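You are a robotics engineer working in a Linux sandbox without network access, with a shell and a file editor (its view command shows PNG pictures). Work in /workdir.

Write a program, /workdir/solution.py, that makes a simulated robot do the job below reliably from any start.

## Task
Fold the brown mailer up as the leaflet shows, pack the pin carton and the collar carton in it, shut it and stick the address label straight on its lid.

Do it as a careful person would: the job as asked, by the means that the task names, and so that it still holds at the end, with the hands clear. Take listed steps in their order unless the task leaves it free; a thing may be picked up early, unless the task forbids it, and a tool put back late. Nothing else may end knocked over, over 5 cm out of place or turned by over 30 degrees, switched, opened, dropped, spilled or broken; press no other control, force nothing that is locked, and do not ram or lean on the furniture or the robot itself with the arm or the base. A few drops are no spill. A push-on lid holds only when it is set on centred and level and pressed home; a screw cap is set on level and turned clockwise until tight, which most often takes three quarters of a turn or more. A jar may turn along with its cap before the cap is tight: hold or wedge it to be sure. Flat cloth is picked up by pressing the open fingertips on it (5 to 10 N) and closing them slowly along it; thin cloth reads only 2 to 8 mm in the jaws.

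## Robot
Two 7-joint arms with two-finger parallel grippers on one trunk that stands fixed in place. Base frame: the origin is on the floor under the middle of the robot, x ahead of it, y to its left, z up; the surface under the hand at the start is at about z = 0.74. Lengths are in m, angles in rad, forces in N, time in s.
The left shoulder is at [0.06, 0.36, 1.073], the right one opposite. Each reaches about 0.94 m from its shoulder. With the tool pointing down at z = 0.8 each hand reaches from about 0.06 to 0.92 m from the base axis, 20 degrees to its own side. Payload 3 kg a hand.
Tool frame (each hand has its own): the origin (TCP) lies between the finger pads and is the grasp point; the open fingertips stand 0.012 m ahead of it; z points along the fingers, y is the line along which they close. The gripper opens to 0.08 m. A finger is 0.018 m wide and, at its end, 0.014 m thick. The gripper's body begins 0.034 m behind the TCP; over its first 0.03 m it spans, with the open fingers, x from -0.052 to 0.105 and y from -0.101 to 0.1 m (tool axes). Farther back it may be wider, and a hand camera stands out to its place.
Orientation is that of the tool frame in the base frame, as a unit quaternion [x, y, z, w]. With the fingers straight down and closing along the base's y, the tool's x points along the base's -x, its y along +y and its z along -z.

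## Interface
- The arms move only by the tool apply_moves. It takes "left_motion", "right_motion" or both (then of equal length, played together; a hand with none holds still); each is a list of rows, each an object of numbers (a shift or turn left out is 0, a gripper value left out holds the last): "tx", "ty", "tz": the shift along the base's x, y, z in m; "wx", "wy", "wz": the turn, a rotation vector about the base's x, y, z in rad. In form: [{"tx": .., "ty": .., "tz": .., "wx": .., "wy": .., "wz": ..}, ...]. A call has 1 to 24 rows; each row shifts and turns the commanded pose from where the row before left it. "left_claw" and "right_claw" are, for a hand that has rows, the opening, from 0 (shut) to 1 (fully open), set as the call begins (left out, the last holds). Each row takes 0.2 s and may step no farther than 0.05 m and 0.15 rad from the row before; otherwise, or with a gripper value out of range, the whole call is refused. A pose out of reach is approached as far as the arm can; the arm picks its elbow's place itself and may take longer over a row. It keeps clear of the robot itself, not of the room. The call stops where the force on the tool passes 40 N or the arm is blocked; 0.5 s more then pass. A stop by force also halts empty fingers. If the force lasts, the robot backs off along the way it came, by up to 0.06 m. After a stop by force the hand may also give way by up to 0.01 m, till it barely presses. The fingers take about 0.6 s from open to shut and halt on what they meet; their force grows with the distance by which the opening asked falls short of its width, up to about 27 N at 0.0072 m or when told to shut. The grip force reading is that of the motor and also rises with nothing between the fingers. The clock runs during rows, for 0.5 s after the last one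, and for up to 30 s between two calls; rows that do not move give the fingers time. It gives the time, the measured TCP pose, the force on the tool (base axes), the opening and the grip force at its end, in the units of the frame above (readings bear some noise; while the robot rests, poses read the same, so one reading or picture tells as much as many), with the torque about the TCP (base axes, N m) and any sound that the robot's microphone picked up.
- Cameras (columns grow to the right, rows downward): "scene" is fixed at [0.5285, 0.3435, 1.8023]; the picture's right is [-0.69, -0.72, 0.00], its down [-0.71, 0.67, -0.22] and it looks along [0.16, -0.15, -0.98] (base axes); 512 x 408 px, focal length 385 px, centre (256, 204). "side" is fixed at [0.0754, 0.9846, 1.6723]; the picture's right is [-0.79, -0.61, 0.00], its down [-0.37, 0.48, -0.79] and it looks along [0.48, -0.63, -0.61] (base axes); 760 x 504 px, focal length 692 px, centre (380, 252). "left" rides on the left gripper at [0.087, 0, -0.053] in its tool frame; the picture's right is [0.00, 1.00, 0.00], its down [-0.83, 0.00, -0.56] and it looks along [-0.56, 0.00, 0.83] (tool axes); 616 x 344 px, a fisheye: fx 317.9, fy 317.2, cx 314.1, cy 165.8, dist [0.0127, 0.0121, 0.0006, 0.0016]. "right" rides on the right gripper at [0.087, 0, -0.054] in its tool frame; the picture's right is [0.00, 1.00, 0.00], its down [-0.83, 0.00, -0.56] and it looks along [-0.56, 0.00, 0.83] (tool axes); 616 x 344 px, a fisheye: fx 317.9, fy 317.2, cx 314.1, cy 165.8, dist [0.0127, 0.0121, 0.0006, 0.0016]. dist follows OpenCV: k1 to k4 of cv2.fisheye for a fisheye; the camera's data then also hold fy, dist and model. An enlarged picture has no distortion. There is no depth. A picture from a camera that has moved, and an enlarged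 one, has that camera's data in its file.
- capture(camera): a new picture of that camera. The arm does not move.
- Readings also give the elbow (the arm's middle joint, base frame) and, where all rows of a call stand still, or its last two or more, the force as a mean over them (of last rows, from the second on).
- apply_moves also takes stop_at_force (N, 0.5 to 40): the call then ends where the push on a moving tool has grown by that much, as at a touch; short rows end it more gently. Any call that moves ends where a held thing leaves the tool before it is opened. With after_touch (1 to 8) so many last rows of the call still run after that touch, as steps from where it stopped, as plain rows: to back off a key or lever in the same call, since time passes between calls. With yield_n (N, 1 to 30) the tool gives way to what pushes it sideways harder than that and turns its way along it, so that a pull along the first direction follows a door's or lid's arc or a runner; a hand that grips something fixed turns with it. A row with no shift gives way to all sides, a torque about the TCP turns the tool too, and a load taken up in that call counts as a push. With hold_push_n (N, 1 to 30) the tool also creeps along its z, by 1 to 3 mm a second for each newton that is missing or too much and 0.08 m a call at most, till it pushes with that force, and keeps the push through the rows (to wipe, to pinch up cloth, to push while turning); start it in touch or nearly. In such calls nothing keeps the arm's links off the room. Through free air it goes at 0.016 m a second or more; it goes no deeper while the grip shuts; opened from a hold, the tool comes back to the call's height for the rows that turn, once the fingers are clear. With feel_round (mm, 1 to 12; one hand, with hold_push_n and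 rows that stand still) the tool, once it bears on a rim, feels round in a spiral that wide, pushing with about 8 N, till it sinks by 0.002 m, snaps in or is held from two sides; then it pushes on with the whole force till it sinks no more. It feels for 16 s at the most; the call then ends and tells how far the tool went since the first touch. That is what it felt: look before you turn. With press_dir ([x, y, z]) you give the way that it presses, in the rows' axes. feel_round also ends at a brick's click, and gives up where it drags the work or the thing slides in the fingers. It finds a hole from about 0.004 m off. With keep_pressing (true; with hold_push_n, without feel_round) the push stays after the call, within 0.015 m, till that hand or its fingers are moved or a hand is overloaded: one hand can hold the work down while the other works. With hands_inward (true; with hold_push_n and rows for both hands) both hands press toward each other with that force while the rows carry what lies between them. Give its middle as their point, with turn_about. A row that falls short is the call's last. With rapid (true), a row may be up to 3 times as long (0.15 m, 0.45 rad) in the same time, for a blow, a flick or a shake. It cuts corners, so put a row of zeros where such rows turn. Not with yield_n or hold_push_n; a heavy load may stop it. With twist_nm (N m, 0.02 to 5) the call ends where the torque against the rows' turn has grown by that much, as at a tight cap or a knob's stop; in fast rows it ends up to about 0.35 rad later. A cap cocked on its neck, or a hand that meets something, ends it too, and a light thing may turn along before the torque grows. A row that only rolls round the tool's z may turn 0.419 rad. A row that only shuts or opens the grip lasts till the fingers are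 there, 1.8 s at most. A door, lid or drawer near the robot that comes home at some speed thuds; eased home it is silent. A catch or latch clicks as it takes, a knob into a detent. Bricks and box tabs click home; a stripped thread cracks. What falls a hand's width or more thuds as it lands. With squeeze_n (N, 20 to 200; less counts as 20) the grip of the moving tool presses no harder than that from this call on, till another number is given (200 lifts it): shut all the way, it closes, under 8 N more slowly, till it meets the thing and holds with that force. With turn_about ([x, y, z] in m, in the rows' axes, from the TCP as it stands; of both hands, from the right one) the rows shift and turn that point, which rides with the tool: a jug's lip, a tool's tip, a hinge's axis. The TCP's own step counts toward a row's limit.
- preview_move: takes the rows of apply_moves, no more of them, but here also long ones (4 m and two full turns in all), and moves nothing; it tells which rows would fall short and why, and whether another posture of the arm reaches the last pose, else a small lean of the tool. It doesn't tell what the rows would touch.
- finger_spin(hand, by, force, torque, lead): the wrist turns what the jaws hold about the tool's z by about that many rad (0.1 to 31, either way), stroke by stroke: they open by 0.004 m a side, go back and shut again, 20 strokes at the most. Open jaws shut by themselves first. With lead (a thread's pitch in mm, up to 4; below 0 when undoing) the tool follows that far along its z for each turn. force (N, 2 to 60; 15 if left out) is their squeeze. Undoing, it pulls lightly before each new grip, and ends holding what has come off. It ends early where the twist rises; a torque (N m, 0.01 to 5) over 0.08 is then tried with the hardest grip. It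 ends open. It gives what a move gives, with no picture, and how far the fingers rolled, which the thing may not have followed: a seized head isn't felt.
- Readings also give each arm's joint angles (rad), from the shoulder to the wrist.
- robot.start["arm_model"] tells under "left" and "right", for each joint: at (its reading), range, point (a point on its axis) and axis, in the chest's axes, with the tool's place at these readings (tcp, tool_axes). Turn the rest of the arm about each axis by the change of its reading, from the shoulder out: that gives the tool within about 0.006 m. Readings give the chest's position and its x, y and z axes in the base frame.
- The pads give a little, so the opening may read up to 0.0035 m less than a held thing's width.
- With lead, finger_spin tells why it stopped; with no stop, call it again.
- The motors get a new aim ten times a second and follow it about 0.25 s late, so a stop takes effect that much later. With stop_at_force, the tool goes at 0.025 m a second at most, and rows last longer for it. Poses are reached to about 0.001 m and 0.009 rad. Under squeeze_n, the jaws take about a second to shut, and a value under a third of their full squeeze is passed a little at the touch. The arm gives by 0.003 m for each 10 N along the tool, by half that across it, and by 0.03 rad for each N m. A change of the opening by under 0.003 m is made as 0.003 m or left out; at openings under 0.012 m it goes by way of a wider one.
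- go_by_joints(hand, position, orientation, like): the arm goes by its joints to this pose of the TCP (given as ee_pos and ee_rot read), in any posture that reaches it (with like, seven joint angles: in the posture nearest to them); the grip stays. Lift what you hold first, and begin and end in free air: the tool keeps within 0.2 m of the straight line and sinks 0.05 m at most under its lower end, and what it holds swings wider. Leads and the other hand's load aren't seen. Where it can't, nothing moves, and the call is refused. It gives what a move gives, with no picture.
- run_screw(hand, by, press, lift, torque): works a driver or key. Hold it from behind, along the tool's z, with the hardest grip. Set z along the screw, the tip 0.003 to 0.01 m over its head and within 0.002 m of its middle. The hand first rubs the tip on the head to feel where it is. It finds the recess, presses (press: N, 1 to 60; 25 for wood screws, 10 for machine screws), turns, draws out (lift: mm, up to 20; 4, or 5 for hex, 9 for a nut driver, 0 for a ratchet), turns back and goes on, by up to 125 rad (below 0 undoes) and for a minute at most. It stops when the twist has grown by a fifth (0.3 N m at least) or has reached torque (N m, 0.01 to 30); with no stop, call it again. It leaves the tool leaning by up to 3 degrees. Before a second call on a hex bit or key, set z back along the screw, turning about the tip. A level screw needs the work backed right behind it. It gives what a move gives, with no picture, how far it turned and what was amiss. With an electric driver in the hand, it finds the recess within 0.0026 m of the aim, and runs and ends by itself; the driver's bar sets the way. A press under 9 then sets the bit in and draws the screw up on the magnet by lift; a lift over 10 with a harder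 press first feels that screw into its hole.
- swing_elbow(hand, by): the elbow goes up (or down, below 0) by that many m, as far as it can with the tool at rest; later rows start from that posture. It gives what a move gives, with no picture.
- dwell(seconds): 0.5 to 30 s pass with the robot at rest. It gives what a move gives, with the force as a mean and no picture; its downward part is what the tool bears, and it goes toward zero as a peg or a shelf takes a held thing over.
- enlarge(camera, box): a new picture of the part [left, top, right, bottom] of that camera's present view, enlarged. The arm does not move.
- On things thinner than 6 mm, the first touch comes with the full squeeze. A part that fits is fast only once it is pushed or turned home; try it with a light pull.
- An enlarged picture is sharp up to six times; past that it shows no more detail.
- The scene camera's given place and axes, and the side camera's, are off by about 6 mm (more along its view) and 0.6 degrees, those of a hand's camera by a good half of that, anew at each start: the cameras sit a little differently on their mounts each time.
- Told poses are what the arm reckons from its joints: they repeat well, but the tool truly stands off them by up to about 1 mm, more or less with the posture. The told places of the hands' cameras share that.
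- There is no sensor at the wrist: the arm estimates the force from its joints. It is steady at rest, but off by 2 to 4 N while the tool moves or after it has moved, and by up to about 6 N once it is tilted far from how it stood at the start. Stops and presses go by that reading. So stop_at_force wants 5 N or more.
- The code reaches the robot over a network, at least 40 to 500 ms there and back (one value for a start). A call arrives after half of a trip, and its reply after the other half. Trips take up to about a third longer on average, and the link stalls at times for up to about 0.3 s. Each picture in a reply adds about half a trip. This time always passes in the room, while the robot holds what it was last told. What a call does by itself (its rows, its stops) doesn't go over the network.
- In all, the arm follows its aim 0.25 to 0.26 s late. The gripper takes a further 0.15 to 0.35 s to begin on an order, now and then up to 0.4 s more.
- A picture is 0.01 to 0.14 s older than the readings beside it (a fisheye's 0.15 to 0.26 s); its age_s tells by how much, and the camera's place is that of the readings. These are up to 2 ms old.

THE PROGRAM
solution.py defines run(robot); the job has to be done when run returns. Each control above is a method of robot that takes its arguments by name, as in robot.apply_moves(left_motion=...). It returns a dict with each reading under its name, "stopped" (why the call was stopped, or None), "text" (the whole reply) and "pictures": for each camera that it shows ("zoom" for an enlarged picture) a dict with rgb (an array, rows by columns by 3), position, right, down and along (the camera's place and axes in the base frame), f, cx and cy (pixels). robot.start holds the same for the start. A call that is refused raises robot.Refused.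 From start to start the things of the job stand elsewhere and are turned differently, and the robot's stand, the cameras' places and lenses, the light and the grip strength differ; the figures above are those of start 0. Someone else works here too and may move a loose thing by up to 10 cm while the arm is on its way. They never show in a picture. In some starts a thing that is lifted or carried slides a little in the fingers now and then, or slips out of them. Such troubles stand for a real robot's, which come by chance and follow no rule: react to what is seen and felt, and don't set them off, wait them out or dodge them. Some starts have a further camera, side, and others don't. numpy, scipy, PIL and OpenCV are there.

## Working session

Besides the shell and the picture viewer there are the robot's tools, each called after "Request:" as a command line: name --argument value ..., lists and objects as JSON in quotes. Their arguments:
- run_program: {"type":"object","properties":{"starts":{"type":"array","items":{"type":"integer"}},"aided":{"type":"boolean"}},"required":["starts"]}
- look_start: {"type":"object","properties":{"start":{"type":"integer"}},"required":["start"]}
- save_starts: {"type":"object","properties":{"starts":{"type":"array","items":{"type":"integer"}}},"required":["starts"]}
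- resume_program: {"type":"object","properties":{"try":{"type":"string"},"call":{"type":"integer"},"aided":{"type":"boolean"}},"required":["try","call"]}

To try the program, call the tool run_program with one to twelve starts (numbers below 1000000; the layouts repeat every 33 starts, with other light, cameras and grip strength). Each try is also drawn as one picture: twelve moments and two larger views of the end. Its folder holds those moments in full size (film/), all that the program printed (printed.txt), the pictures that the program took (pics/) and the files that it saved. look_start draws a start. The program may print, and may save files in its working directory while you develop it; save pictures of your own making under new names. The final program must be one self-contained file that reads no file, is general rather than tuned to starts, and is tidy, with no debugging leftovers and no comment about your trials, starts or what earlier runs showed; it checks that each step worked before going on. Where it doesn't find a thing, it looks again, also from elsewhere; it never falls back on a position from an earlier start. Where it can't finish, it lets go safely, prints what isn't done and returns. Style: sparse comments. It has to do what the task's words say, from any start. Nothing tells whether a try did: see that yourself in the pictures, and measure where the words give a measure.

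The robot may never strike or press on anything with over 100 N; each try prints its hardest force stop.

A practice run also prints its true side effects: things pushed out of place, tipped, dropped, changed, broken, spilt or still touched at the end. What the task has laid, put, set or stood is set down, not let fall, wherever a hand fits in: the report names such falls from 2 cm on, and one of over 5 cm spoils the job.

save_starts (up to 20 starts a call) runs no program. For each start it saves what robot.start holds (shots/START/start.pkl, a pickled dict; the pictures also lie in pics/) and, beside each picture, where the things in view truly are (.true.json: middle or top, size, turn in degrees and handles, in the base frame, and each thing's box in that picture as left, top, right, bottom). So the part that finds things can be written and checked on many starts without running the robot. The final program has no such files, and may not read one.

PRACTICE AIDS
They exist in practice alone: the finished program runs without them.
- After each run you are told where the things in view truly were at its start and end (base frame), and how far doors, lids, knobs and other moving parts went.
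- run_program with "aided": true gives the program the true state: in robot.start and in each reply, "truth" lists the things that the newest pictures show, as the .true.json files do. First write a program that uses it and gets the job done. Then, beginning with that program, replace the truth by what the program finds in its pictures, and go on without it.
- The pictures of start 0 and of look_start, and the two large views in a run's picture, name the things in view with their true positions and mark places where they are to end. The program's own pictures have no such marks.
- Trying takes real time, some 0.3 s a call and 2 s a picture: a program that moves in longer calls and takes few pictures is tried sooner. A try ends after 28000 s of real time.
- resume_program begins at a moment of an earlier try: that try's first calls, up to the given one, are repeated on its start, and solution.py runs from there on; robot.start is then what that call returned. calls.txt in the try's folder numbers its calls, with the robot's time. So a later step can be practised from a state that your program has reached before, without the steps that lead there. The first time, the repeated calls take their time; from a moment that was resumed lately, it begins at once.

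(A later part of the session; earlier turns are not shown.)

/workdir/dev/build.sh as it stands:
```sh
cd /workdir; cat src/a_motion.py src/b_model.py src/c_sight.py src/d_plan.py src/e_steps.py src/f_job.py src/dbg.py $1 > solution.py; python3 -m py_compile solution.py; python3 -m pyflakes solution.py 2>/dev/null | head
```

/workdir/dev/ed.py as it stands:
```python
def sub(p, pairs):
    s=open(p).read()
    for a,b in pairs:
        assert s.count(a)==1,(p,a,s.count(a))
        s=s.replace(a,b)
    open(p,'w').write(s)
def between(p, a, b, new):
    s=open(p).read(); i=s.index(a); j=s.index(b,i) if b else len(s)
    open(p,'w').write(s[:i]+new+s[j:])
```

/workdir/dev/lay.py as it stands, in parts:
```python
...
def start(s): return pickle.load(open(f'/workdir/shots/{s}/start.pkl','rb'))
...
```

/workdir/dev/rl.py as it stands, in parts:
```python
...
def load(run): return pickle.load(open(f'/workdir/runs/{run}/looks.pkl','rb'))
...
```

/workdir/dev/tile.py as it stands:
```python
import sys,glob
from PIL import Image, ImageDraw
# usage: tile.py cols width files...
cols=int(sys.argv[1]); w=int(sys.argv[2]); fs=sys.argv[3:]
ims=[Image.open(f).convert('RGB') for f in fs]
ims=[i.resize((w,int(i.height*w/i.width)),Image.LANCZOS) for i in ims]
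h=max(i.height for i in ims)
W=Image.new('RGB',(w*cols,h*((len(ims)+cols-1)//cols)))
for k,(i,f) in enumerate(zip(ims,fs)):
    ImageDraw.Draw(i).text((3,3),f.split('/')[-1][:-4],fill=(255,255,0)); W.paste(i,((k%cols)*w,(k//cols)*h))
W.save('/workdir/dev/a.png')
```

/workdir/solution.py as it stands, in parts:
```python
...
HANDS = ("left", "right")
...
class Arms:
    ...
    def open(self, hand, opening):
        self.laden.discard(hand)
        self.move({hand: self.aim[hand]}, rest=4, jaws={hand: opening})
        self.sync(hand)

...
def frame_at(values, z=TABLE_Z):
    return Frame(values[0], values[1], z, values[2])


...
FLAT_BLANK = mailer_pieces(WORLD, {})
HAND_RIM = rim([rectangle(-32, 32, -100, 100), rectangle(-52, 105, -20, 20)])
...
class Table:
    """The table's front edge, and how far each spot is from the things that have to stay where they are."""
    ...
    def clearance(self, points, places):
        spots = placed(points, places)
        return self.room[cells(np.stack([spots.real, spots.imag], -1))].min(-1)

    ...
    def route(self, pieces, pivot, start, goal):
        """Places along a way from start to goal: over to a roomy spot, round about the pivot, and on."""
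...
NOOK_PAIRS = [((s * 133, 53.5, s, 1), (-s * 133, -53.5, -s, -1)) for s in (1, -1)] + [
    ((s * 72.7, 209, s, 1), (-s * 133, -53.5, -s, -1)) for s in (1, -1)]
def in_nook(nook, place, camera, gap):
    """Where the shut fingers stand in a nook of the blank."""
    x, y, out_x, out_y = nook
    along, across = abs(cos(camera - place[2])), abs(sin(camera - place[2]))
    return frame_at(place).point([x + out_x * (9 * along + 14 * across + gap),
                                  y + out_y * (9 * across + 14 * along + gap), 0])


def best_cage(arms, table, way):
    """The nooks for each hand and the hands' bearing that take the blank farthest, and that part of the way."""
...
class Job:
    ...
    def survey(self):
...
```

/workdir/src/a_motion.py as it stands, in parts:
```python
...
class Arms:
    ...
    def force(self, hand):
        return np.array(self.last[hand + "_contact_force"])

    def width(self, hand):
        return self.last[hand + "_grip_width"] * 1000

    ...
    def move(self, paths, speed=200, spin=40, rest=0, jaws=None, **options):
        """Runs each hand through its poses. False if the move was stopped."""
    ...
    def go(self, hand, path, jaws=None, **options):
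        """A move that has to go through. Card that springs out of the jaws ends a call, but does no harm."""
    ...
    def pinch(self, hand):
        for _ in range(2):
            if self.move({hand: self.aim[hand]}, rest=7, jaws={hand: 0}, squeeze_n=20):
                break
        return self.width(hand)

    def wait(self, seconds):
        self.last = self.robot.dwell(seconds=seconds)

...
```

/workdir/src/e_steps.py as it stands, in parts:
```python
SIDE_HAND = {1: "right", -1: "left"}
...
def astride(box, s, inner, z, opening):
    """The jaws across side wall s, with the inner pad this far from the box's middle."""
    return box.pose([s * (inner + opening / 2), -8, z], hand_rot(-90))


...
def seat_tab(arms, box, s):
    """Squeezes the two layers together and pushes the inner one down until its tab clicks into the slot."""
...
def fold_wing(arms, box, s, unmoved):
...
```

Request:
resume_program --try "055_start16" --call 322 --aided true

```text
start 16: the program ran to its end; ended at 857 s after 160 calls; force stops 0; side effects: pk box flap is still touched; picture: runs/056_start16/film.png
truly, at the start (base frame, m): brown mailer middle [0.489, 0.067, 0.741], turned -105.0 degrees; pin carton middle [0.475, 0.474, 0.75], turned -140.0 degrees; brown mailer inside top [0.493, 0.066, 0.743], turned -105.0 degrees; collar carton middle [0.687, 0.289, 0.749], turned -47.0 degrees; address label middle [0.484, -0.216, 0.815], turned -73.0 degrees; label feeder middle [0.527, -0.203, 0.777], turned -73.0 degrees; brown mailer right back ear middle [0.539, -0.058, 0.741], turned to 0.0 degrees (shut 90.0, open 0.0); brown mailer right lid wing middle [0.621, -0.073, 0.741], turned to 0.0 degrees (shut 90.0, open 0.0); brown mailer right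 wall top middle [0.448, -0.082, 0.741], turned to -0.0 degrees (shut 90.0, open 0.0); brown mailer right outer wall middle [0.457, -0.049, 0.741], turned to -0.0 degrees (shut 90.0, open 0.0); brown mailer right inner wall middle [0.439, -0.115, 0.741], turned to -0.0 degrees (shut 90.0, open 0.0); brown mailer back wall middle [0.569, 0.045, 0.741], turned to -0.0 degrees (shut 90.0, open 0.0); brown mailer lid middle [0.647, 0.024, 0.741], turned to -0.0 degrees (shut 90.0, open 0.0); brown mailer left inner wall middle [0.539, 0.249, 0.741], turned to -0.0 degrees (shut 90.0, open 0.0); brown mailer tuck flap middle [0.722, 0.003, 0.741], turned to -0.0 degrees (shut 90.0, open 0.0); brown mailer left wall top middle [0.53, 0.217, 0.741], turned to -0.0 degrees (shut 90.0, open 0.0)
truly, at the end (base frame, m): brown mailer middle [0.524, 0.212, 0.742], turned -88.0 degrees; pin carton middle [0.481, 0.635, 0.75], turned 0.0 degrees; brown mailer inside top [0.528, 0.212, 0.743], turned -88.0 degrees; collar carton middle [0.619, 0.635, 0.749], turned 0.0 degrees; address label middle [0.484, -0.216, 0.815], turned -73.0 degrees; brown mailer right lid wing middle [0.582, 0.113, 0.854], turned to 0.0 degrees (shut 90.0, open 0.0); brown mailer right wall top middle [0.526, 0.127, 0.805], turned to 90.4 degrees (shut 90.0, open 0.0); brown mailer right inner wall middle [0.526, 0.13, 0.774], turned to 88.9 degrees (shut 90.0, open 0.0); brown mailer right outer wall middle [0.526, 0.123, 0.774], turned to 89.5 degrees (shut 90.0, open 0.0); brown mailer lid middle [0.579, 0.213, 0.854], turned to 0.1 degrees (shut 90.0, open 0.0); brown mailer right front ear middle [0.497, 0.126, 0.773], turned to 89.4 degrees (shut 90.0, open 0.0); brown mailer tuck flap middle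 [0.573, 0.213, 0.931], turned to 16.3 degrees (shut 90.0, open 0.0); brown mailer right back ear middle [0.556, 0.128, 0.772], turned to 89.4 degrees (shut 90.0, open 0.0); brown mailer left lid wing middle [0.576, 0.313, 0.854], turned to 0.0 degrees (shut 90.0, open 0.0); brown mailer left front ear middle [0.492, 0.297, 0.773], turned to 87.8 degrees (shut 90.0, open 0.0); brown mailer front wall middle [0.472, 0.21, 0.773], turned to 88.5 degrees (shut 90.0, open 0.0)
truly, parts that move: brown mailer right back ear turns from 90 (shut) to 0 (open) degrees: 0 at the start, -26 to 150.2 on the way, 89.4 at the end; brown mailer right lid wing turns from 90 (shut) to 0 (open) degrees: 0 at the start, 0 to 0 on the way, 0 at the end; brown mailer right wall top turns from 90 (shut) to 0 (open) degrees: -0 at the start, -0.7 to 97.5 on the way, 90.4 at the end; brown mailer right outer wall turns from 90 (shut) to 0 (open) degrees: -0 at the start, -0.1 to 90.4 on the way, 89.5 at the end; brown mailer right inner wall turns from 90 (shut) to 0 (open) degrees: -0 at the start, -0 to 109 on the way, 88.9 at the end; brown mailer back wall turns from 90 (shut) to 0 (open) degrees: -0 at the start, -0 to 147.5 on the way, 88.5 at the end; brown mailer lid turns from 90 (shut) to 0 (open) degrees: -0 at the start, -0.4 to 10.2 on the way, 0.1 at the end; brown mailer left inner wall turns from 90 (shut) to 0 (open) degrees: -0 at the start, -0 to 0.7 on the way, 0.5 at the end
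```

```bash
cd /workdir; grep -v '^\.$\|^ *$' runs/056_start16/printed.txt | sed 's/lbe=[-0-9]* lfe=[-0-9]* //' | cut -c1-200; python3 dev/tile.py 2 640 runs/056_start16/{s0,r0,s1,r1}.png
```

```text
[1] survey t=732 blank [524. 212. -89.] err [-0.6  0.5  0. ] cartons [([  -6.6, -160.7,   37.2]), ([  68.2, -346.3,  -46.9])] edge 347.0 places [([517., 130.]), ([530., 210.])] room 18 17
[6] l[-53. -52. 130.] L e[-1 0 -0] F[-0 3 -0] w38 R e[-0 0 -0] F[1 -0 -1] w64 M [1 1 1] -0 t0 bw=77 fw=88 rfe=87 riw=13 row=48 tf=17
[10] l[-52. -52.  48.] L e[0 -0 -0] F[-2 1 -0] w38 R e[0 -0 0] F[1 -1 -1] w64 M [1 1 1] -0 t0 bw=77 fw=88 rbe=86 rfe=87 riw=13 row=48 tf=17
[16] l[-52. -52.  48.] L e[-0 0 -0] F[-2 1 -1] w3 R e[0 -0 0] F[1 -1 -1] w64 M [0 -1 2] -0 t0 bw=76 fw=90 rbe=86 rfe=87 riw=13 row=48 tf=17
[20] l[-52. -52.  48.] L e[-0 0 -0] F[-1 -0 20] w3 R e[0 -0 0] F[1 -1 -1] w64 M [0 -1 2] -0 t0 bw=76 fw=90 rbe=86 rfe=87 riw=13 row=48 tf=17
[25] r[ 51.  67. 195.] L e[-0 0 -0] F[-1 -0 20] w3 R e[1 -1 0] F[1 -1 0] w80 M [-1 -1 2] -0 t0 bw=76 fw=90 rbe=86 rfe=87 riw=13 row=48 tf=17
[29] r[ 51.  -8. 195.] L e[-0 -0 -1] F[-1 -2 21] w3 R e[1 0 -0] F[1 1 0] w80 M [-1 -1 2] -0 t1 bw=88 fw=90 lid=6 rbe=86 rfe=87 riw=13 row=48 tf=21
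[33] r[ 50.  44. 194.] L e[-0 0 -1] F[-1 -1 20] w3 R e[0 -1 -1] F[-0 -1 0] w80 M [-1 -1 2] -0 t0 bw=85 fw=90 rbe=86 rfe=87 riw=13 row=48 tf=17
[37] r[ 51.  44. 260.] L e[-0 1 -1] F[-1 0 18] w3 R e[0 -1 -0] F[1 -2 -2] w80 M [-1 -1 2] -0 t0 bw=85 fw=90 rbe=86 rfe=87 riw=13 row=48 tf=17
[41] r[ 77.  17. 307.] L e[-0 1 -1] F[-2 0 19] w3 R e[0 -1 -1] F[-1 0 1] w80 M [-1 -1 2] -0 t0 bw=85 fw=90 rbe=86 rfe=87 riw=13 row=48 tf=17
[46] r[240.  -9.  95.] L e[-0 1 -1] F[-2 -0 20] w3 R e[0 -1 -0] F[-0 -1 0] w80 M [-1 -1 2] -0 t0 bw=85 fw=90 rbe=86 rfe=87 riw=13 row=48 tf=17
[50] r[141.  -8. 103.] L e[-0 1 -1] F[-2 -0 21] w3 R e[0 -0 -1] F[2 -1 -0] w80 M [-1 -1 2] -0 t0 bw=85 fw=90 rbe=89 rfe=89 riw=17 row=84 rwt=5 tf=17
[54] r[89. -9. 68.] L e[-0 1 -1] F[-1 -0 19] w3 R e[0 -1 0] F[2 1 2] w80 M [-1 -1 2] -0 t0 bw=85 fw=90 rbe=90 rfe=90 riw=26 row=90 rwt=64 tf=17
[58] l[-52. -52.  41.] L e[-0 -0 -7] F[-3 2 -2] w34 R e[0 -1 0] F[1 0 1] w80 M [-1 -1 1] -0 t0 bw=85 fw=90 rbe=90 rfe=90 riw=26 row=90 rwt=65 tf=17
[62] l[-132.  -52.  141.] L e[-0 0 -0] F[1 1 -2] w34 R e[-0 -0 0] F[1 0 -0] w80 M [-1 -1 1] -0 t0 bw=85 fw=89 rbe=90 rfe=90 riw=25 row=90 rwt=66 tf=17
[66] r[76. -8. 66.] L e[-0 -0 -0] F[1 1 -1] w34 R e[0 -0 -0] F[2 0 1] w52 M [-1 -0 1] -0 t0 bw=85 fw=88 rbe=89 rfe=89 riw=25 row=87 rwt=72 tf=17
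[70] r[78. -8. 45.] L e[-0 -0 0] F[1 1 -1] w34 R e[0 -0 0] F[1 -1 2] w52 M [-1 -0 1] -0 t0 bw=85 fw=88 rbe=89 rfe=89 riw=30 row=88 rwt=96 tf=17
[74] r[76. -8. 30.] L e[-0 -0 0] F[1 1 -1] w34 R e[0 -0 0] F[-0 -0 1] w40 M [3 -0 1] -0 t0 bw=86 fw=88 rbe=89 rfe=89 riw=44 row=89 rwt=97 tf=17
[78] r[81. -9. 23.] L e[0 -0 0] F[1 1 -1] w34 R e[1 -1 -1] F[2 -2 2] w24 M [2 -1 1] -0 t0 bw=86 fw=88 rbe=90 rfe=89 riw=63 row=89 rwt=98 tf=17
[85] r[82. -9. 27.] L e[-0 -0 0] F[1 1 -1] w34 R e[0 -1 -0] F[1 -1 -1] w21 M [2 -1 3] -0 t1 bw=86 fw=88 rbe=89 rfe=89 riw=72 row=89 rwt=91 tf=17
[89] r[85. -8. 27.] L e[-0 -0 0] F[1 1 -1] w34 R e[0 -0 -0] F[1 0 1] w20 M [4 -1 3] -0 t1 bw=86 fw=88 rbe=89 rfe=89 riw=80 row=89 rwt=86 tf=17
[93] r[85. -8. 27.] L e[-0 -0 0] F[1 1 -1] w34 R e[-0 -0 -0] F[2 0 1] w18 M [4 -1 3] -0 t1 bw=86 fw=88 rbe=89 rfe=89 riw=86 row=90 rwt=81 tf=17
[97] r[85. -8. 24.] L e[0 -1 0] F[1 1 -1] w34 R e[0 0 7] F[7 -5 16] w18 M [4 -1 1] -0 t0 bw=86 fw=88 rbe=90 rfe=90 riw=90 row=90 rwt=78 tf=17
[101] r[85. -7. 23.] L e[0 -1 0] F[1 1 -1] w34 R e[-0 0 11] F[8 -5 24] w18 M [4 -1 1] -0 t0 bw=86 fw=88 rbe=90 rfe=90 riw=91 row=90 rwt=78 tf=17
[105] r[85. -7. 22.] L e[0 -1 0] F[1 1 -1] w34 R e[-0 1 14] F[9 -7 27] w18 M [4 -0 1] -0 t0 bw=86 fw=88 rbe=90 rfe=90 riw=92 row=90 rwt=77 tf=17
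[109] r[85. -6. 21.] L e[0 -1 0] F[1 1 -1] w34 R e[-0 2 17] F[13 -11 35] w18 M [3 -0 1] -0 t0 bw=86 fw=88 rbe=90 rfe=90 riw=92 row=90 rwt=77 tf=17
[113] r[85. -8. 25.] L e[-0 -0 -0] F[1 1 -1] w34 R e[0 0 -2] F[1 1 -2] w17 M [3 -2 4] -0 t1 bw=86 fw=88 rbe=89 rfe=89 riw=94 row=89 rwt=76 tf=17
[117] r[85. -8. 25.] L e[-0 -0 -0] F[1 1 -1] w34 R e[0 0 -2] F[1 1 -2] w16 M [3 -2 4] -0 t1 bw=86 fw=88 rbe=89 rfe=89 riw=95 row=89 rwt=76 tf=17
[121] r[85. -7. 21.] L e[-0 -1 0] F[1 1 -1] w34 R e[-0 1 4] F[2 -1 8] w15 M [1 -1 1] -0 t0 bw=86 fw=88 rbe=89 rfe=89 riw=98 row=89 rwt=74 tf=17
[125] r[84. -7. 21.] L e[0 -1 0] F[1 1 -1] w34 R e[-1 1 9] F[6 -3 17] w15 M [1 -1 1] -0 t0 bw=86 fw=88 rbe=89 rfe=89 riw=99 row=89 rwt=74 tf=17
[129] r[84. -7. 21.] L e[0 -1 0] F[1 1 -1] w34 R e[-1 1 13] F[7 -2 24] w15 M [1 -0 1] -0 t0 bw=86 fw=88 rbe=89 rfe=89 riw=100 row=89 rwt=73 tf=17
[133] r[84. -7. 21.] L e[0 -1 0] F[1 1 -1] w34 R e[-1 1 17] F[10 -7 33] w14 M [1 -0 1] -0 t0 bw=86 fw=88 rbe=89 rfe=89 riw=100 row=90 rwt=73 tf=17
[137] r[86. -8. 26.] L e[-0 -0 -0] F[1 1 -1] w34 R e[1 -0 -1] F[0 0 -0] w14 M [3 -2 3] -0 t1 bw=85 fw=88 rbe=89 rfe=89 riw=102 row=89 rwt=72 tf=17
[141] r[86. -8. 25.] L e[-0 -0 -0] F[1 1 -1] w34 R e[1 -0 -2] F[0 0 -0] w9 M [0 -2 4] -0 t0 bw=85 fw=88 rbe=90 rfe=90 riw=109 row=90 rwt=71 tf=17
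[145] r[86. -8. 22.] L e[-0 -1 0] F[1 1 -1] w34 R e[1 -0 5] F[6 -5 14] w9 M [0 -2 1] -0 t0 bw=85 fw=88 rbe=90 rfe=90 riw=109 row=90 rwt=71 tf=17
[146]   > ['traced'] heard: click
[149] r[85. -8. 21.] L e[0 -1 0] F[1 1 -1] w34 R e[0 0 9] F[9 -8 22] w10 M [0 -1 1] -0 t0 bw=87 fw=88 rbe=90 rfe=90 riw=100 row=90 rwt=81 tf=17
[153] r[84. -7. 19.] L e[-0 -1 0] F[1 1 -0] w34 R e[-1 0 5] F[2 -3 11] w40 M [0 -1 1] -0 t0 bw=88 fw=88 rbe=90 rfe=90 riw=89 row=90 rwt=90 tf=17
[157] r[ 86.  -8. 129.] L e[-0 -0 -0] F[-1 2 -0] w34 R e[0 -0 -2] F[1 -1 -2] w40 M [0 -0 2] 1 t0 bw=88 fw=88 rbe=89 rfe=89 riw=89 row=90 rwt=90 tf=16
[160] end address label [426. -55.  75.] yaw 15.0 tilt 0
[160] end pin carton [-424.  -28.   10.] yaw 88.0 tilt 0
[160] end collar carton [-419.  110.    9.] yaw 88.0 tilt 0
[160] bw=88 fw=88 rbe=89 rfe=89 riw=89 row=90 rwt=90 tf=16
[160] end t=854
```

View /workdir/dev/a.png

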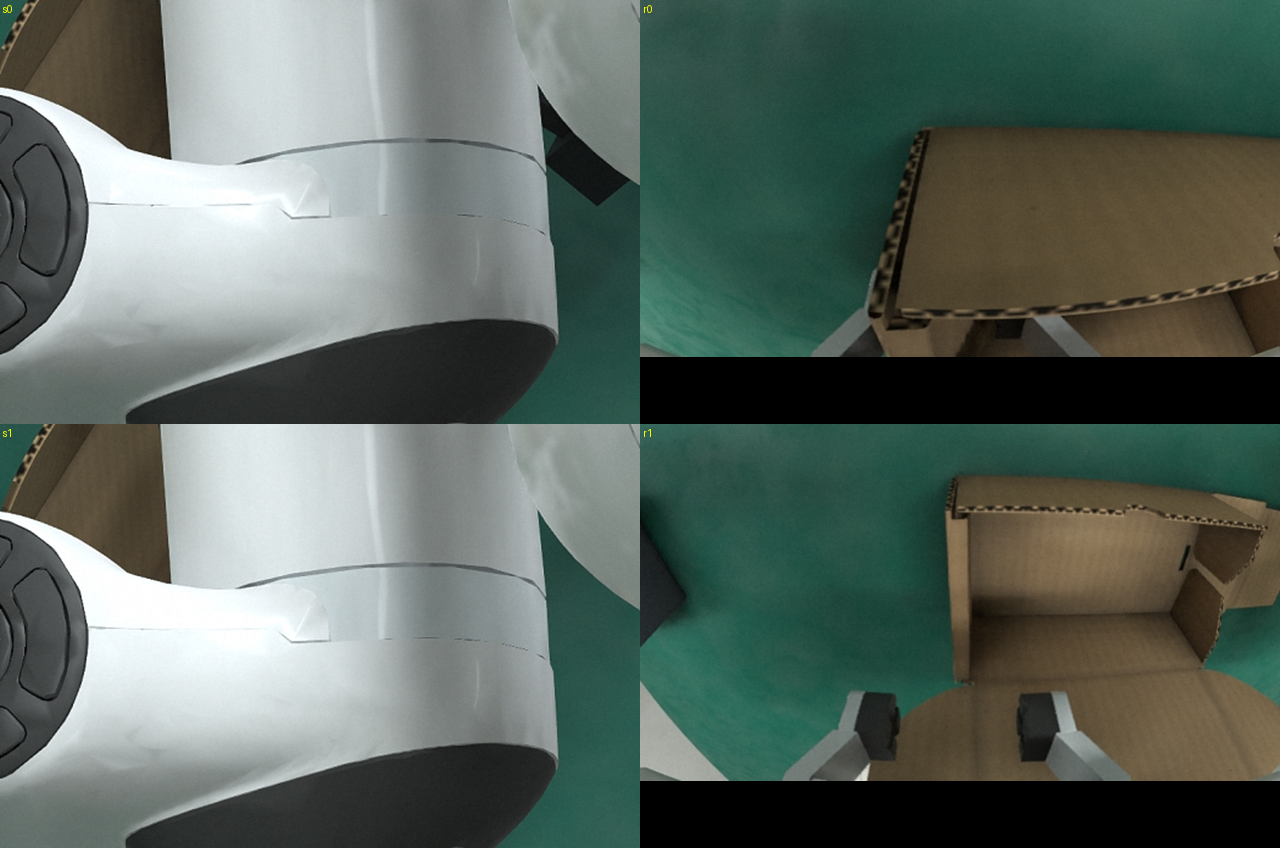

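```bash
cd /workdir; python3 dev/mkres.py 055_start16 322 '
def tr(tag):
    for cam in ("scene", "left", "right"): A.robot.capture(camera=cam)
    rep(A, job.box, tag + str(job.box.local(A.at("right")).round()) + " g%.1f" % A.last["right_grasp_force"])
def seat(arms, box, s):
    hand, clicks = SIDE_HAND[s], arms.clicks
    arms.go(hand, astride(box, s, 72, 25, 19), speed=25, jaws=19, rest=1); tr("a")
    arms.go(hand, astride(box, s, 77.8, 25, 14), speed=20, jaws=14, rest=3, squeeze_n=200); tr("b")
    arms.go(hand, astride(box, s, 80, 25, 10), speed=20, jaws=0, rest=7, squeeze_n=200); tr("c")
    for i in range(6):
        arms.wait(2); tr("w")
        if arms.width(hand) < 11: break
    for z in (17, 12, 8, 4):
        arms.move({hand: astride(box, s, 80, z, 10)}, speed=10, rest=2); tr("z")
        if arms.clicks > clicks or arms.force(hand)[2] > 30:
            break
globals()["seat_tab"] = seat
roll_side(A, job.box, 1, True, job.unmoved)
' && bash dev/build.sh dev/x.py
```

```text
(no output)
```

Request:
resume_program --try "055_start16" --call 322 --aided true

```text
start 16: the program ran to its end; ended at 803 s after 53 calls; force stops 0; side effects: pk box right side is still touched; pk box right inner is still touched; picture: runs/057_start16/film.png
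truly, at the start (base frame, m): brown mailer middle [0.489, 0.067, 0.741], turned -105.0 degrees; pin carton middle [0.475, 0.474, 0.75], turned -140.0 degrees; brown mailer inside top [0.493, 0.066, 0.743], turned -105.0 degrees; collar carton middle [0.687, 0.289, 0.749], turned -47.0 degrees; address label middle [0.484, -0.216, 0.815], turned -73.0 degrees; label feeder middle [0.527, -0.203, 0.777], turned -73.0 degrees; brown mailer right back ear middle [0.539, -0.058, 0.741], turned to 0.0 degrees (shut 90.0, open 0.0); brown mailer right lid wing middle [0.621, -0.073, 0.741], turned to 0.0 degrees (shut 90.0, open 0.0); brown mailer right wall top middle [0.448, -0.082, 0.741], turned to -0.0 degrees (shut 90.0, open 0.0); brown mailer right outer wall middle [0.457, -0.049, 0.741], turned to -0.0 degrees (shut 90.0, open 0.0); brown mailer right inner wall middle [0.439, -0.115, 0.741], turned to -0.0 degrees (shut 90.0, open 0.0); brown mailer back wall middle [0.569, 0.045, 0.741], turned to -0.0 degrees (shut 90.0, open 0.0); brown mailer lid middle [0.647, 0.024, 0.741], turned to -0.0 degrees (shut 90.0, open 0.0); brown mailer left inner wall middle [0.539, 0.249, 0.741], turned to -0.0 degrees (shut 90.0, open 0.0); brown mailer tuck flap middle [0.722, 0.003, 0.741], turned to -0.0 degrees (shut 90.0, open 0.0); brown mailer left wall top middle [0.53, 0.217, 0.741], turned to -0.0 degrees (shut 90.0, open 0.0)
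truly, at the end (base frame, m): brown mailer middle [0.525, 0.214, 0.741], turned -89.0 degrees; pin carton middle [0.481, 0.635, 0.75], turned 0.0 degrees; brown mailer inside top [0.529, 0.214, 0.743], turned -89.0 degrees; collar carton middle [0.619, 0.635, 0.749], turned 0.0 degrees; address label middle [0.484, -0.216, 0.815], turned -73.0 degrees; brown mailer right inner wall middle [0.526, 0.132, 0.775], turned to 98.3 degrees (shut 90.0, open 0.0); brown mailer right outer wall middle [0.526, 0.126, 0.773], turned to 90.4 degrees (shut 90.0, open 0.0); brown mailer right front ear middle [0.496, 0.128, 0.772], turned to 90.0 degrees (shut 90.0, open 0.0); brown mailer right wall top middle [0.526, 0.129, 0.805], turned to 82.1 degrees (shut 90.0, open 0.0); brown mailer right back ear middle [0.556, 0.129, 0.773], turned to 90.0 degrees (shut 90.0, open 0.0); brown mailer front wall middle [0.472, 0.213, 0.773], turned to 88.0 degrees (shut 90.0, open 0.0); brown mailer right lid wing middle [0.583, 0.115, 0.854], turned to 0.0 degrees (shut 90.0, open 0.0); brown mailer back wall middle [0.578, 0.215, 0.773], turned to 87.1 degrees (shut 90.0, open 0.0); brown mailer left lid wing middle [0.58, 0.315, 0.854], turned to 0.0 degrees (shut 90.0, open 0.0); brown mailer lid middle [0.581, 0.215, 0.854], turned to 0.8 degrees (shut 90.0, open 0.0); brown mailer left front ear middle [0.493, 0.299, 0.772], turned to 87.9 degrees (shut 90.0, open 0.0)
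truly, parts that move: brown mailer right back ear turns from 90 (shut) to 0 (open) degrees: 0 at the start, 0 to 90.5 on the way, 90 at the end; brown mailer right lid wing turns from 90 (shut) to 0 (open) degrees: 0 at the start, 0 to 0 on the way, 0 at the end; brown mailer right wall top turns from 90 (shut) to 0 (open) degrees: -0 at the start, -0 to 98.2 on the way, 82.1 at the end; brown mailer right outer wall turns from 90 (shut) to 0 (open) degrees: -0 at the start, -0 to 90.4 on the way, 90.4 at the end; brown mailer right inner wall turns from 90 (shut) to 0 (open) degrees: -0 at the start, -0 to 110.4 on the way, 98.3 at the end; brown mailer back wall turns from 90 (shut) to 0 (open) degrees: -0 at the start, -0 to 88.7 on the way, 87.1 at the end; brown mailer lid turns from 90 (shut) to 0 (open) degrees: -0 at the start, -0.4 to 5.7 on the way, 0.8 at the end; brown mailer left inner wall turns from 90 (shut) to 0 (open) degrees: -0 at the start, -0 to 0.6 on the way, 0.6 at the end
```

```bash
cd /workdir; grep -v '^\.$\|^ *$' runs/057_start16/printed.txt | sed 's/lbe=[-0-9]* lfe=[-0-9]* //' | cut -c1-200
```

```text
[1] survey t=732 blank [524. 212. -89.] err [-0.6  0.5  0. ] cartons [([  -6.6, -160.7,   37.2]), ([  68.2, -346.3,  -46.9])] edge 347.0 places [([517., 130.]), ([530., 210.])] room 18 17
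[28] a[81. -8. 24.] g12.4 L e[-0 -0 -1] F[-0 1 -2] w34 R e[-0 0 -1] F[2 0 1] w22 M [1 -0 2] -0 t0 bw=86 fw=88 rbe=90 rfe=90 riw=72 row=90 rwt=90 tf=17
[32] b[84. -8. 25.] g15.1 L e[-0 -0 -1] F[-0 1 -2] w34 R e[-0 0 -0] F[-0 0 1] w18 M [3 -0 2] -0 t0 bw=86 fw=88 rbe=90 rfe=90 riw=89 row=90 rwt=79 tf=17
[36] c[85. -8. 25.] g27.6 L e[-0 -0 -1] F[-0 1 -2] w34 R e[-0 -0 0] F[2 -2 3] w9 M [-1 -0 1] -0 t0 bw=85 fw=88 rbe=90 rfe=90 riw=110 row=90 rwt=70 tf=17
[40] w[85. -8. 25.] g28.3 L e[-0 -0 -1] F[-0 1 -2] w34 R e[-0 -0 0] F[1 -1 1] w9 M [-1 -0 2] -0 t0 bw=85 fw=88 rbe=90 rfe=90 riw=110 row=90 rwt=70 tf=17
[44] z[84. -8. 25.] g27.8 L e[-0 -1 -0] F[-0 1 -2] w34 R e[-1 -0 8] F[7 -6 18] w9 M [-1 -0 1] -0 t0 bw=85 fw=88 rbe=90 rfe=90 riw=110 row=90 rwt=70 tf=17
[48] z[84. -8. 25.] g27.9 L e[-0 -1 -0] F[-0 1 -2] w34 R e[-1 0 13] F[8 -8 27] w9 M [-1 -0 1] -0 t0 bw=85 fw=88 rbe=90 rfe=90 riw=109 row=90 rwt=71 tf=17
[49]   > ['seat'] heard: click
[52] z[84. -7. 23.] g28.0 L e[-0 -1 0] F[-0 1 -2] w34 R e[-1 0 15] F[10 -10 32] w9 M [-2 -0 1] -0 t0 bw=87 fw=88 rbe=90 rfe=90 riw=99 row=90 rwt=82 tf=17
[53] end address label [429. -47.  75.] yaw 16.0 tilt 0
[53] end pin carton [-422.  -36.   10.] yaw 89.0 tilt 0
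[53] end collar carton [-419.  102.    9.] yaw 89.0 tilt 0
[53] bw=87 fw=88 rbe=90 rfe=90 riw=98 row=90 rwt=82 tf=17
[53] end t=802
```

```bash
cd /workdir; python3 - <<'E'
import sys; sys.path.insert(0,'dev')
from ed import *
between('src/e_steps.py','def seat_tab(','def fold_wing(','''def seat_tab(arms, box, s):
    """Squeezes the two layers together and pushes the inner one down until its tab clicks into the slot."""
    hand, clicks = SIDE_HAND[s], arms.clicks
    arms.go(hand, astride(box, s, 72, 26, 19), speed=25, jaws=19, rest=1)
    for _ in range(4):
        arms.go(hand, astride(box, s, 77.8, 26, 14), speed=20, jaws=14, rest=3, squeeze_n=200)
        arms.go(hand, astride(box, s, 80, 26, 10), speed=20, jaws=0, rest=7)
        for _ in range(4):
            if arms.width(hand) > 11.5:
                arms.wait(2)
        arms.pinch(hand)
        for z in (17, 12, 8, 4):
            arms.move({hand: astride(box, s, 80, z, 10)}, speed=10, rest=2)
            if arms.clicks > clicks or arms.force(hand)[2] > 30:
                break
        if arms.clicks > clicks:
            break
    arms.go(hand, astride(box, s, 65, 14, 40), speed=20, jaws=40, rest=2)
    arms.go(hand, astride(box, s, 65, 130, 40))


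''')
E
sed -n '/^def seat_tab/,/^def fold_wing/p' src/e_steps.py | tail -8; cat dev/lay.py | head -30; ls dev; python3 dev/lay.py | head -40
```

```text
                break
        if arms.clicks > clicks:
            break
    arms.go(hand, astride(box, s, 65, 14, 40), speed=20, jaws=40, rest=2)
    arms.go(hand, astride(box, s, 65, 130, 40))


def fold_wing(arms, box, s, unmoved):
import json,glob,pickle,numpy as np
def truth(s):
    T={}
    for f in glob.glob(f'/workdir/shots/{s}/pics/*.true.json'):
        for t in json.load(open(f))['things']: T[t['name']]=t
    return T
def start(s): return pickle.load(open(f'/workdir/shots/{s}/start.pkl','rb'))
if __name__=='__main__':
  for s in range(33):
    T=truth(s); st=start(s)
    f=lambda n:('%4.0f %4.0f %4.0f'%(T[n]['centre'][0]*1e3,T[n]['centre'][1]*1e3,T[n]['yaw']) if n in T else '      ?       ')
    o=[n for n in T if not n.startswith('brown mailer') and n not in ['pin carton','collar carton','label feeder','address label']]
    c=st['pictures']['scene']
    print('%2d'%s,'|'.join(f(n) for n in ['brown mailer','pin carton','collar carton','label feeder']+o[:1]),'| cam',np.round(c['position'],2),round(c['f']),c['rgb'].shape[:2], o[1:])
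a.png
b.png
build.sh
clear.py
col.py
e1.py
e2.py
e3.py
e4.py
e5.py
e6.py
e7.py
e8.py
ed.py
geom.py
kin.py
lab.py
lab2.py
lab3.py
lab4.py
last.sh
lay.py
lib0.py
logs.sh
maps.py
mkres.py
p1.py
p2.py
p3.py
p4.py
reach.py
reach.txt
rect.py
rl.py
rl2.py
sheet.py
sheet0.png
sheet1.png
sheet2.png
show.sh
sweep.py
t1.py
table.py
tile.py
x.py
 0  655   72  -52| 814  398 -130| 764  516  116| 676 -198  -97 | cam [0.53 0.34 1.8 ] 385 (408, 512) []
 1  500  -35  119| 412  279 -164| 696  303  -18| 481 -369  -86 | cam [0.1  0.   1.75] 436 (408, 512) []
 2  637  240 -171| 539  488   40| 634  409   93|      ?        | cam [0.48 0.09 1.82] 433 (408, 512) []
 3  609  137 -115| 682  469  -78| 784  421  118|      ?        | cam [0.33 0.02 1.76] 431 (408, 512) []
 4  617  -47  149| 542  286   29| 516  395   51|      ?        | cam [0.71 0.15 1.8 ] 488 (408, 512) []
 5  599   22 -107| 521  267  110| 749  346  139| 659 -224 -124 | cam [0.49 0.39 1.69] 475 (408, 512) []
 6  513   49 -108| 611  304  -82| 604  448   35|      ?        | cam [0.28 0.02 1.73] 470 (408, 512) []
 7  582    1  -99| 525  266   53| 665  375  124| 715 -382 -100 | cam [ 0.41 -0.01  1.79] 376 (408, 512) []
 8  588   51   -1| 532  484 -138| 434  456  104| 621 -245  -90 | cam [0.2  0.15 2.14] 560 (408, 512) []
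 9  630  128   94| 581  402 -166| 743  406   87| 612 -236  -79 | cam [ 0.41 -0.01  1.81] 314 (408, 512) []
10  641  169  151| 637  461   51| 741  361   44|      ?        | cam [0.47 0.14 1.84] 424 (408, 512) []
11  620  120 -124| 600  490   36| 768  419  150|      ?        | cam [ 0.43 -0.02  1.79] 422 (408, 512) []
12  508   77  -73| 564  371   -6| 746  293 -119| 653 -278  -98 | cam [0.25 0.08 1.72] 453 (408, 512) []
13  531 -104  -22| 482  311  -90| 575  305   40| 515 -334  -50 | cam [ 0.27 -0.22  1.79] 465 (408, 512) []
14  603  239  -73| 760  581  121| 644  453  -80| 678 -194  -95 | cam [0.49 0.07 1.82] 318 (408, 512) []
15  483   77  -62| 494  377   22| 623  404  180| 677 -228  -76 | cam [ 0.25 -0.19  2.08] 560 (408, 512) []
16  489   67 -105| 475  474 -140| 687  289  -47| 527 -203  -73 | cam [ 0.33 -0.15  1.77] 422 (408, 512) []
17  762   17   79| 678  360  104| 625  223   50| 806 -329  -83 | cam [0.45 0.2  1.74] 380 (408, 512) []
18  581   -4  -91| 771  396 -111| 664  344 -103| 705 -317  -76 | cam [ 0.53 -0.05  1.81] 409 (408, 512) []
19  569   86  167| 495  419 -113| 642  264  175|      ?        | cam [0.33 0.29 1.78] 533 (408, 512) []
20  579   40 -162| 508  348  -19| 666  304  103| 634 -327  -55 | cam [ 0.66 -0.07  1.81] 370 (408, 512) []
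21  561   55 -104| 636  404 -104| 757  262  137| 688 -314  -81 | cam [ 0.32 -0.21  2.11] 541 (408, 512) []
22  638  187  -35| 531  405 -151| 796  471 -180| 652 -144  -75 | cam [0.46 0.02 1.77] 520 (408, 512) []
23  517  -37 -132| 448  312 -155| 462  183  148| 678 -380 -115 | cam [ 0.25 -0.07  1.8 ] 406 (408, 512) []
24  647   74  109| 621  402  172| 479  260 -150| 640 -231  -61 | cam [0.69 0.1  1.78] 420 (408, 512) []
25  534   -7  -75| 581  300   58| 480  336 -125|      ?        | cam [0.28 0.05 1.76] 455 (408, 512) []
26  586  -28   42| 771  272  159| 596  242   73|      ?        | cam [ 0.51 -0.02  1.79] 422 (408, 512) []
27  539 -177  -34| 460  176  136| 665  209   32| 682 -396 -101| 892   43  -91 | cam [ 0.58 -0.13  1.79] 328 (408, 512) []
28  579  -11  -34| 591  329   95| 555  467   70| 559 -253 -102 | cam [0.39 0.21 1.81] 308 (408, 512) []
29  549  140  141| 556  499  -60| 578  396 -171|      ?        | cam [0.45 0.12 1.81] 414 (408, 512) []
30  639  178  124| 568  478  -89| 938  340  -26| 688 -122  -74 | cam [0.77 0.17 1.81] 424 (408, 512) []
31  671   37  142| 644  329   32| 752  261 -151| 668 -352  -81 | cam [ 0.39 -0.02  1.79] 449 (408, 512) []
32  525  106  147| 667  398   56| 465  355  161| 734 -331  -60 | cam [ 0.26 -0.03  1.81] 404 (408, 512) []
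```

```bash
cd /workdir; bash dev/build.sh; cat > dev/s3.py <<'E'
import sys,pickle; sys.path.insert(0,'/workdir'); sys.path.insert(0,'/workdir/dev')
from solution import *
import lay
class R: pass
def setup(t):
    S=pickle.load(open(f'/workdir/runs/{t}/survey.pkl','rb')); T=Table.__new__(Table); T.__dict__=S['table']
    r=R(); r.start=lay.start(int(t.split('start')[1])%33); return S,T,Arms(r)
if __name__=='__main__':
  S,T,A=setup('055_start3'); goal=frame_at(S['places'][0]); print(S['places'],T.edge)
  for p in ([609,137,-115],[645,89,-31],[651,86,-22]):
    way=T.route(FLAT_BLANK,42,frame_at(p),goal); print(way.round())
    for pair in NOOK_PAIRS:
        for nooks in (dict(zip(HANDS, pair)), dict(zip(HANDS, pair[::-1]))):
            camera=180
            tips = {hand: np.array([in_nook(nooks[hand], place, camera, 4)[:2] for place in way]) for hand in HANDS}
            print(nooks, 'dy', (tips["left"] - tips["right"])[[0,-1], 1], [(h,np.linalg.norm(xy - 1000 * A.chains[h].points[0][:2], axis=1)[[0,-1]], T.clearance(HAND_RIM, np.c_[xy, np.full(len(xy), camera)])[[0,-1]], xy[[0,-1],0]) for h,xy in tips.items()])
    print(best_cage(A,T,way))
E
python3 dev/s3.py | sed 's/array//g; s/, dtype=float32//g' | tail -32 | cut -c1-260; python3 dev/tile.py 2 640 runs/055_start3/room.png runs/055_start3/film/11*
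```

```text
{'left': (133, 53.5, 1, 1), 'right': (-133, -53.5, -1, -1)} dy [-29.4 143. ] [('left', ([805.9, 789.5]), ([106.8,  85.8]), ([813.4, 824. ])), ('right', ([623.4, 605.1]), ([299.4, 203.3]), ([476.6, 532. ]))]
{'left': (-133, -53.5, -1, -1), 'right': (133, 53.5, 1, 1)} dy [  29.4 -143. ] [('left', ([489.2, 582.7]), ([299.4, 203.3]), ([476.6, 532. ])), ('right', ([869.7, 925.1]), ([106.8,  85.8]), ([813.4, 824. ]))]
{'left': (-133, 53.5, -1, 1), 'right': (133, -53.5, 1, -1)} dy [283.6 143. ] [('left', ([509.7, 512.1]), ([345.5, 312.2]), ([553., 532.])), ('right', ([743.6, 852.7]), ([ 39.6, 106.7]), ([737., 824.]))]
{'left': (133, -53.5, 1, -1), 'right': (-133, 53.5, -1, 1)} dy [-283.6 -143. ] [('left', ([793. , 836.9]), ([ 39.6, 106.7]), ([737., 824.])), ('right', ([769.5, 703.4]), ([345.5, 312.2]), ([553., 532.]))]
{'left': (72.7, 209, 1, 1), 'right': (-133, -53.5, -1, -1)} dy [134.9 298.5] [('left', ([791.3, 705.1]), ([ 55.8, 124.8]), ([841.8, 763.7])), ('right', ([623.4, 605.1]), ([299.4, 203.3]), ([476.6, 532. ]))]
{'left': (-133, -53.5, -1, -1), 'right': (72.7, 209, 1, 1)} dy [-134.9 -298.5] [('left', ([489.2, 582.7]), ([299.4, 203.3]), ([476.6, 532. ])), ('right', ([984.8, 976.6]), ([ 55.8, 124.8]), ([841.8, 763.7]))]
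{'left': (-72.7, 209, -1, 1), 'right': (133, -53.5, 1, -1)} dy [385.8 298.5] [('left', ([625.4, 534.1]), ([201.6, 295.8]), ([684.7, 592.3])), ('right', ([743.6, 852.7]), ([ 39.6, 106.7]), ([737., 824.]))]
{'left': (133, -53.5, 1, -1), 'right': (-72.7, 209, -1, 1)} dy [-385.8 -298.5] [('left', ([793. , 836.9]), ([ 39.6, 106.7]), ([737., 824.])), ('right', ([933.1, 861.3]), ([201.6, 295.8]), ([684.7, 592.3]))]
({'left': (-133, 53.5, -1, 1), 'right': (133, -53.5, 1, -1)}, 180, ([[645. ,  89. , -31. ],
       [648.4,  89. , -31. ],
       [650.9,  87.6, -27.1],
       [653.4,  86.4, -23.2],
       [656.1,  85.4, -19.4]]))
[[651.  86. -22.]
 [654.  86. -22.]
 [657.  85. -18.]
 [659.  84. -15.]
 [662.  84. -11.]
 [665.  83.  -7.]
 [667.  83.  -4.]
 [670.  83.   0.]
 [678.  90.   0.]]
{'left': (133, 53.5, 1, 1), 'right': (-133, -53.5, -1, -1)} dy [ 24.1 143. ] [('left', ([802.3, 789.5]), ([101.4,  85.8]), ([818.3, 824. ])), ('right', ([606.6, 605.1]), ([274.2, 203.3]), ([483.7, 532. ]))]
{'left': (-133, -53.5, -1, -1), 'right': (133, 53.5, 1, 1)} dy [ -24.1 -143. ] [('left', ([511.3, 582.7]), ([274.2, 203.3]), ([483.7, 532. ])), ('right', ([886. , 925.1]), ([101.4,  85.8]), ([818.3, 824. ]))]
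{'left': (-133, 53.5, -1, 1), 'right': (133, -53.5, 1, -1)} dy [249.8 143. ] [('left', ([501.8, 512.1]), ([351.7, 312.2]), ([539., 532.])), ('right', ([772.9, 852.7]), ([ 51. , 106.7]), ([763., 824.]))]
{'left': (133, -53.5, 1, -1), 'right': (-133, 53.5, -1, 1)} dy [-249.8 -143. ] [('left', ([808.3, 836.9]), ([ 51. , 106.7]), ([763., 824.])), ('right', ([745.3, 703.4]), ([351.7, 312.2]), ([539., 532.]))]
{'left': (72.7, 209, 1, 1), 'right': (-133, -53.5, -1, -1)} dy [190.9 298.5] [('left', ([766.7, 705.1]), ([ 74.4, 124.8]), ([820.6, 763.7])), ('right', ([606.6, 605.1]), ([274.2, 203.3]), ([483.7, 532. ]))]
{'left': (-133, -53.5, -1, -1), 'right': (72.7, 209, 1, 1)} dy [-190.9 -298.5] [('left', ([511.3, 582.7]), ([274.2, 203.3]), ([483.7, 532. ])), ('right', ([984.4, 976.6]), ([ 74.4, 124.8]), ([820.6, 763.7]))]
{'left': (-72.7, 209, -1, 1), 'right': (133, -53.5, 1, -1)} dy [371.4 298.5] [('left', ([593.9, 534.1]), ([234.6, 295.8]), ([653.2, 592.3])), ('right', ([772.9, 852.7]), ([ 51. , 106.7]), ([763., 824.]))]
{'left': (133, -53.5, 1, -1), 'right': (-72.7, 209, -1, 1)} dy [-371.4 -298.5] [('left', ([808.3, 836.9]), ([ 51. , 106.7]), ([763., 824.])), ('right', ([911.9, 861.3]), ([234.6, 295.8]), ([653.2, 592.3]))]
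({'left': (-133, 53.5, -1, 1), 'right': (133, -53.5, 1, -1)}, 180, ([[651. ,  86. , -22. ],
       [654.3,  86.1, -22. ]]))
```

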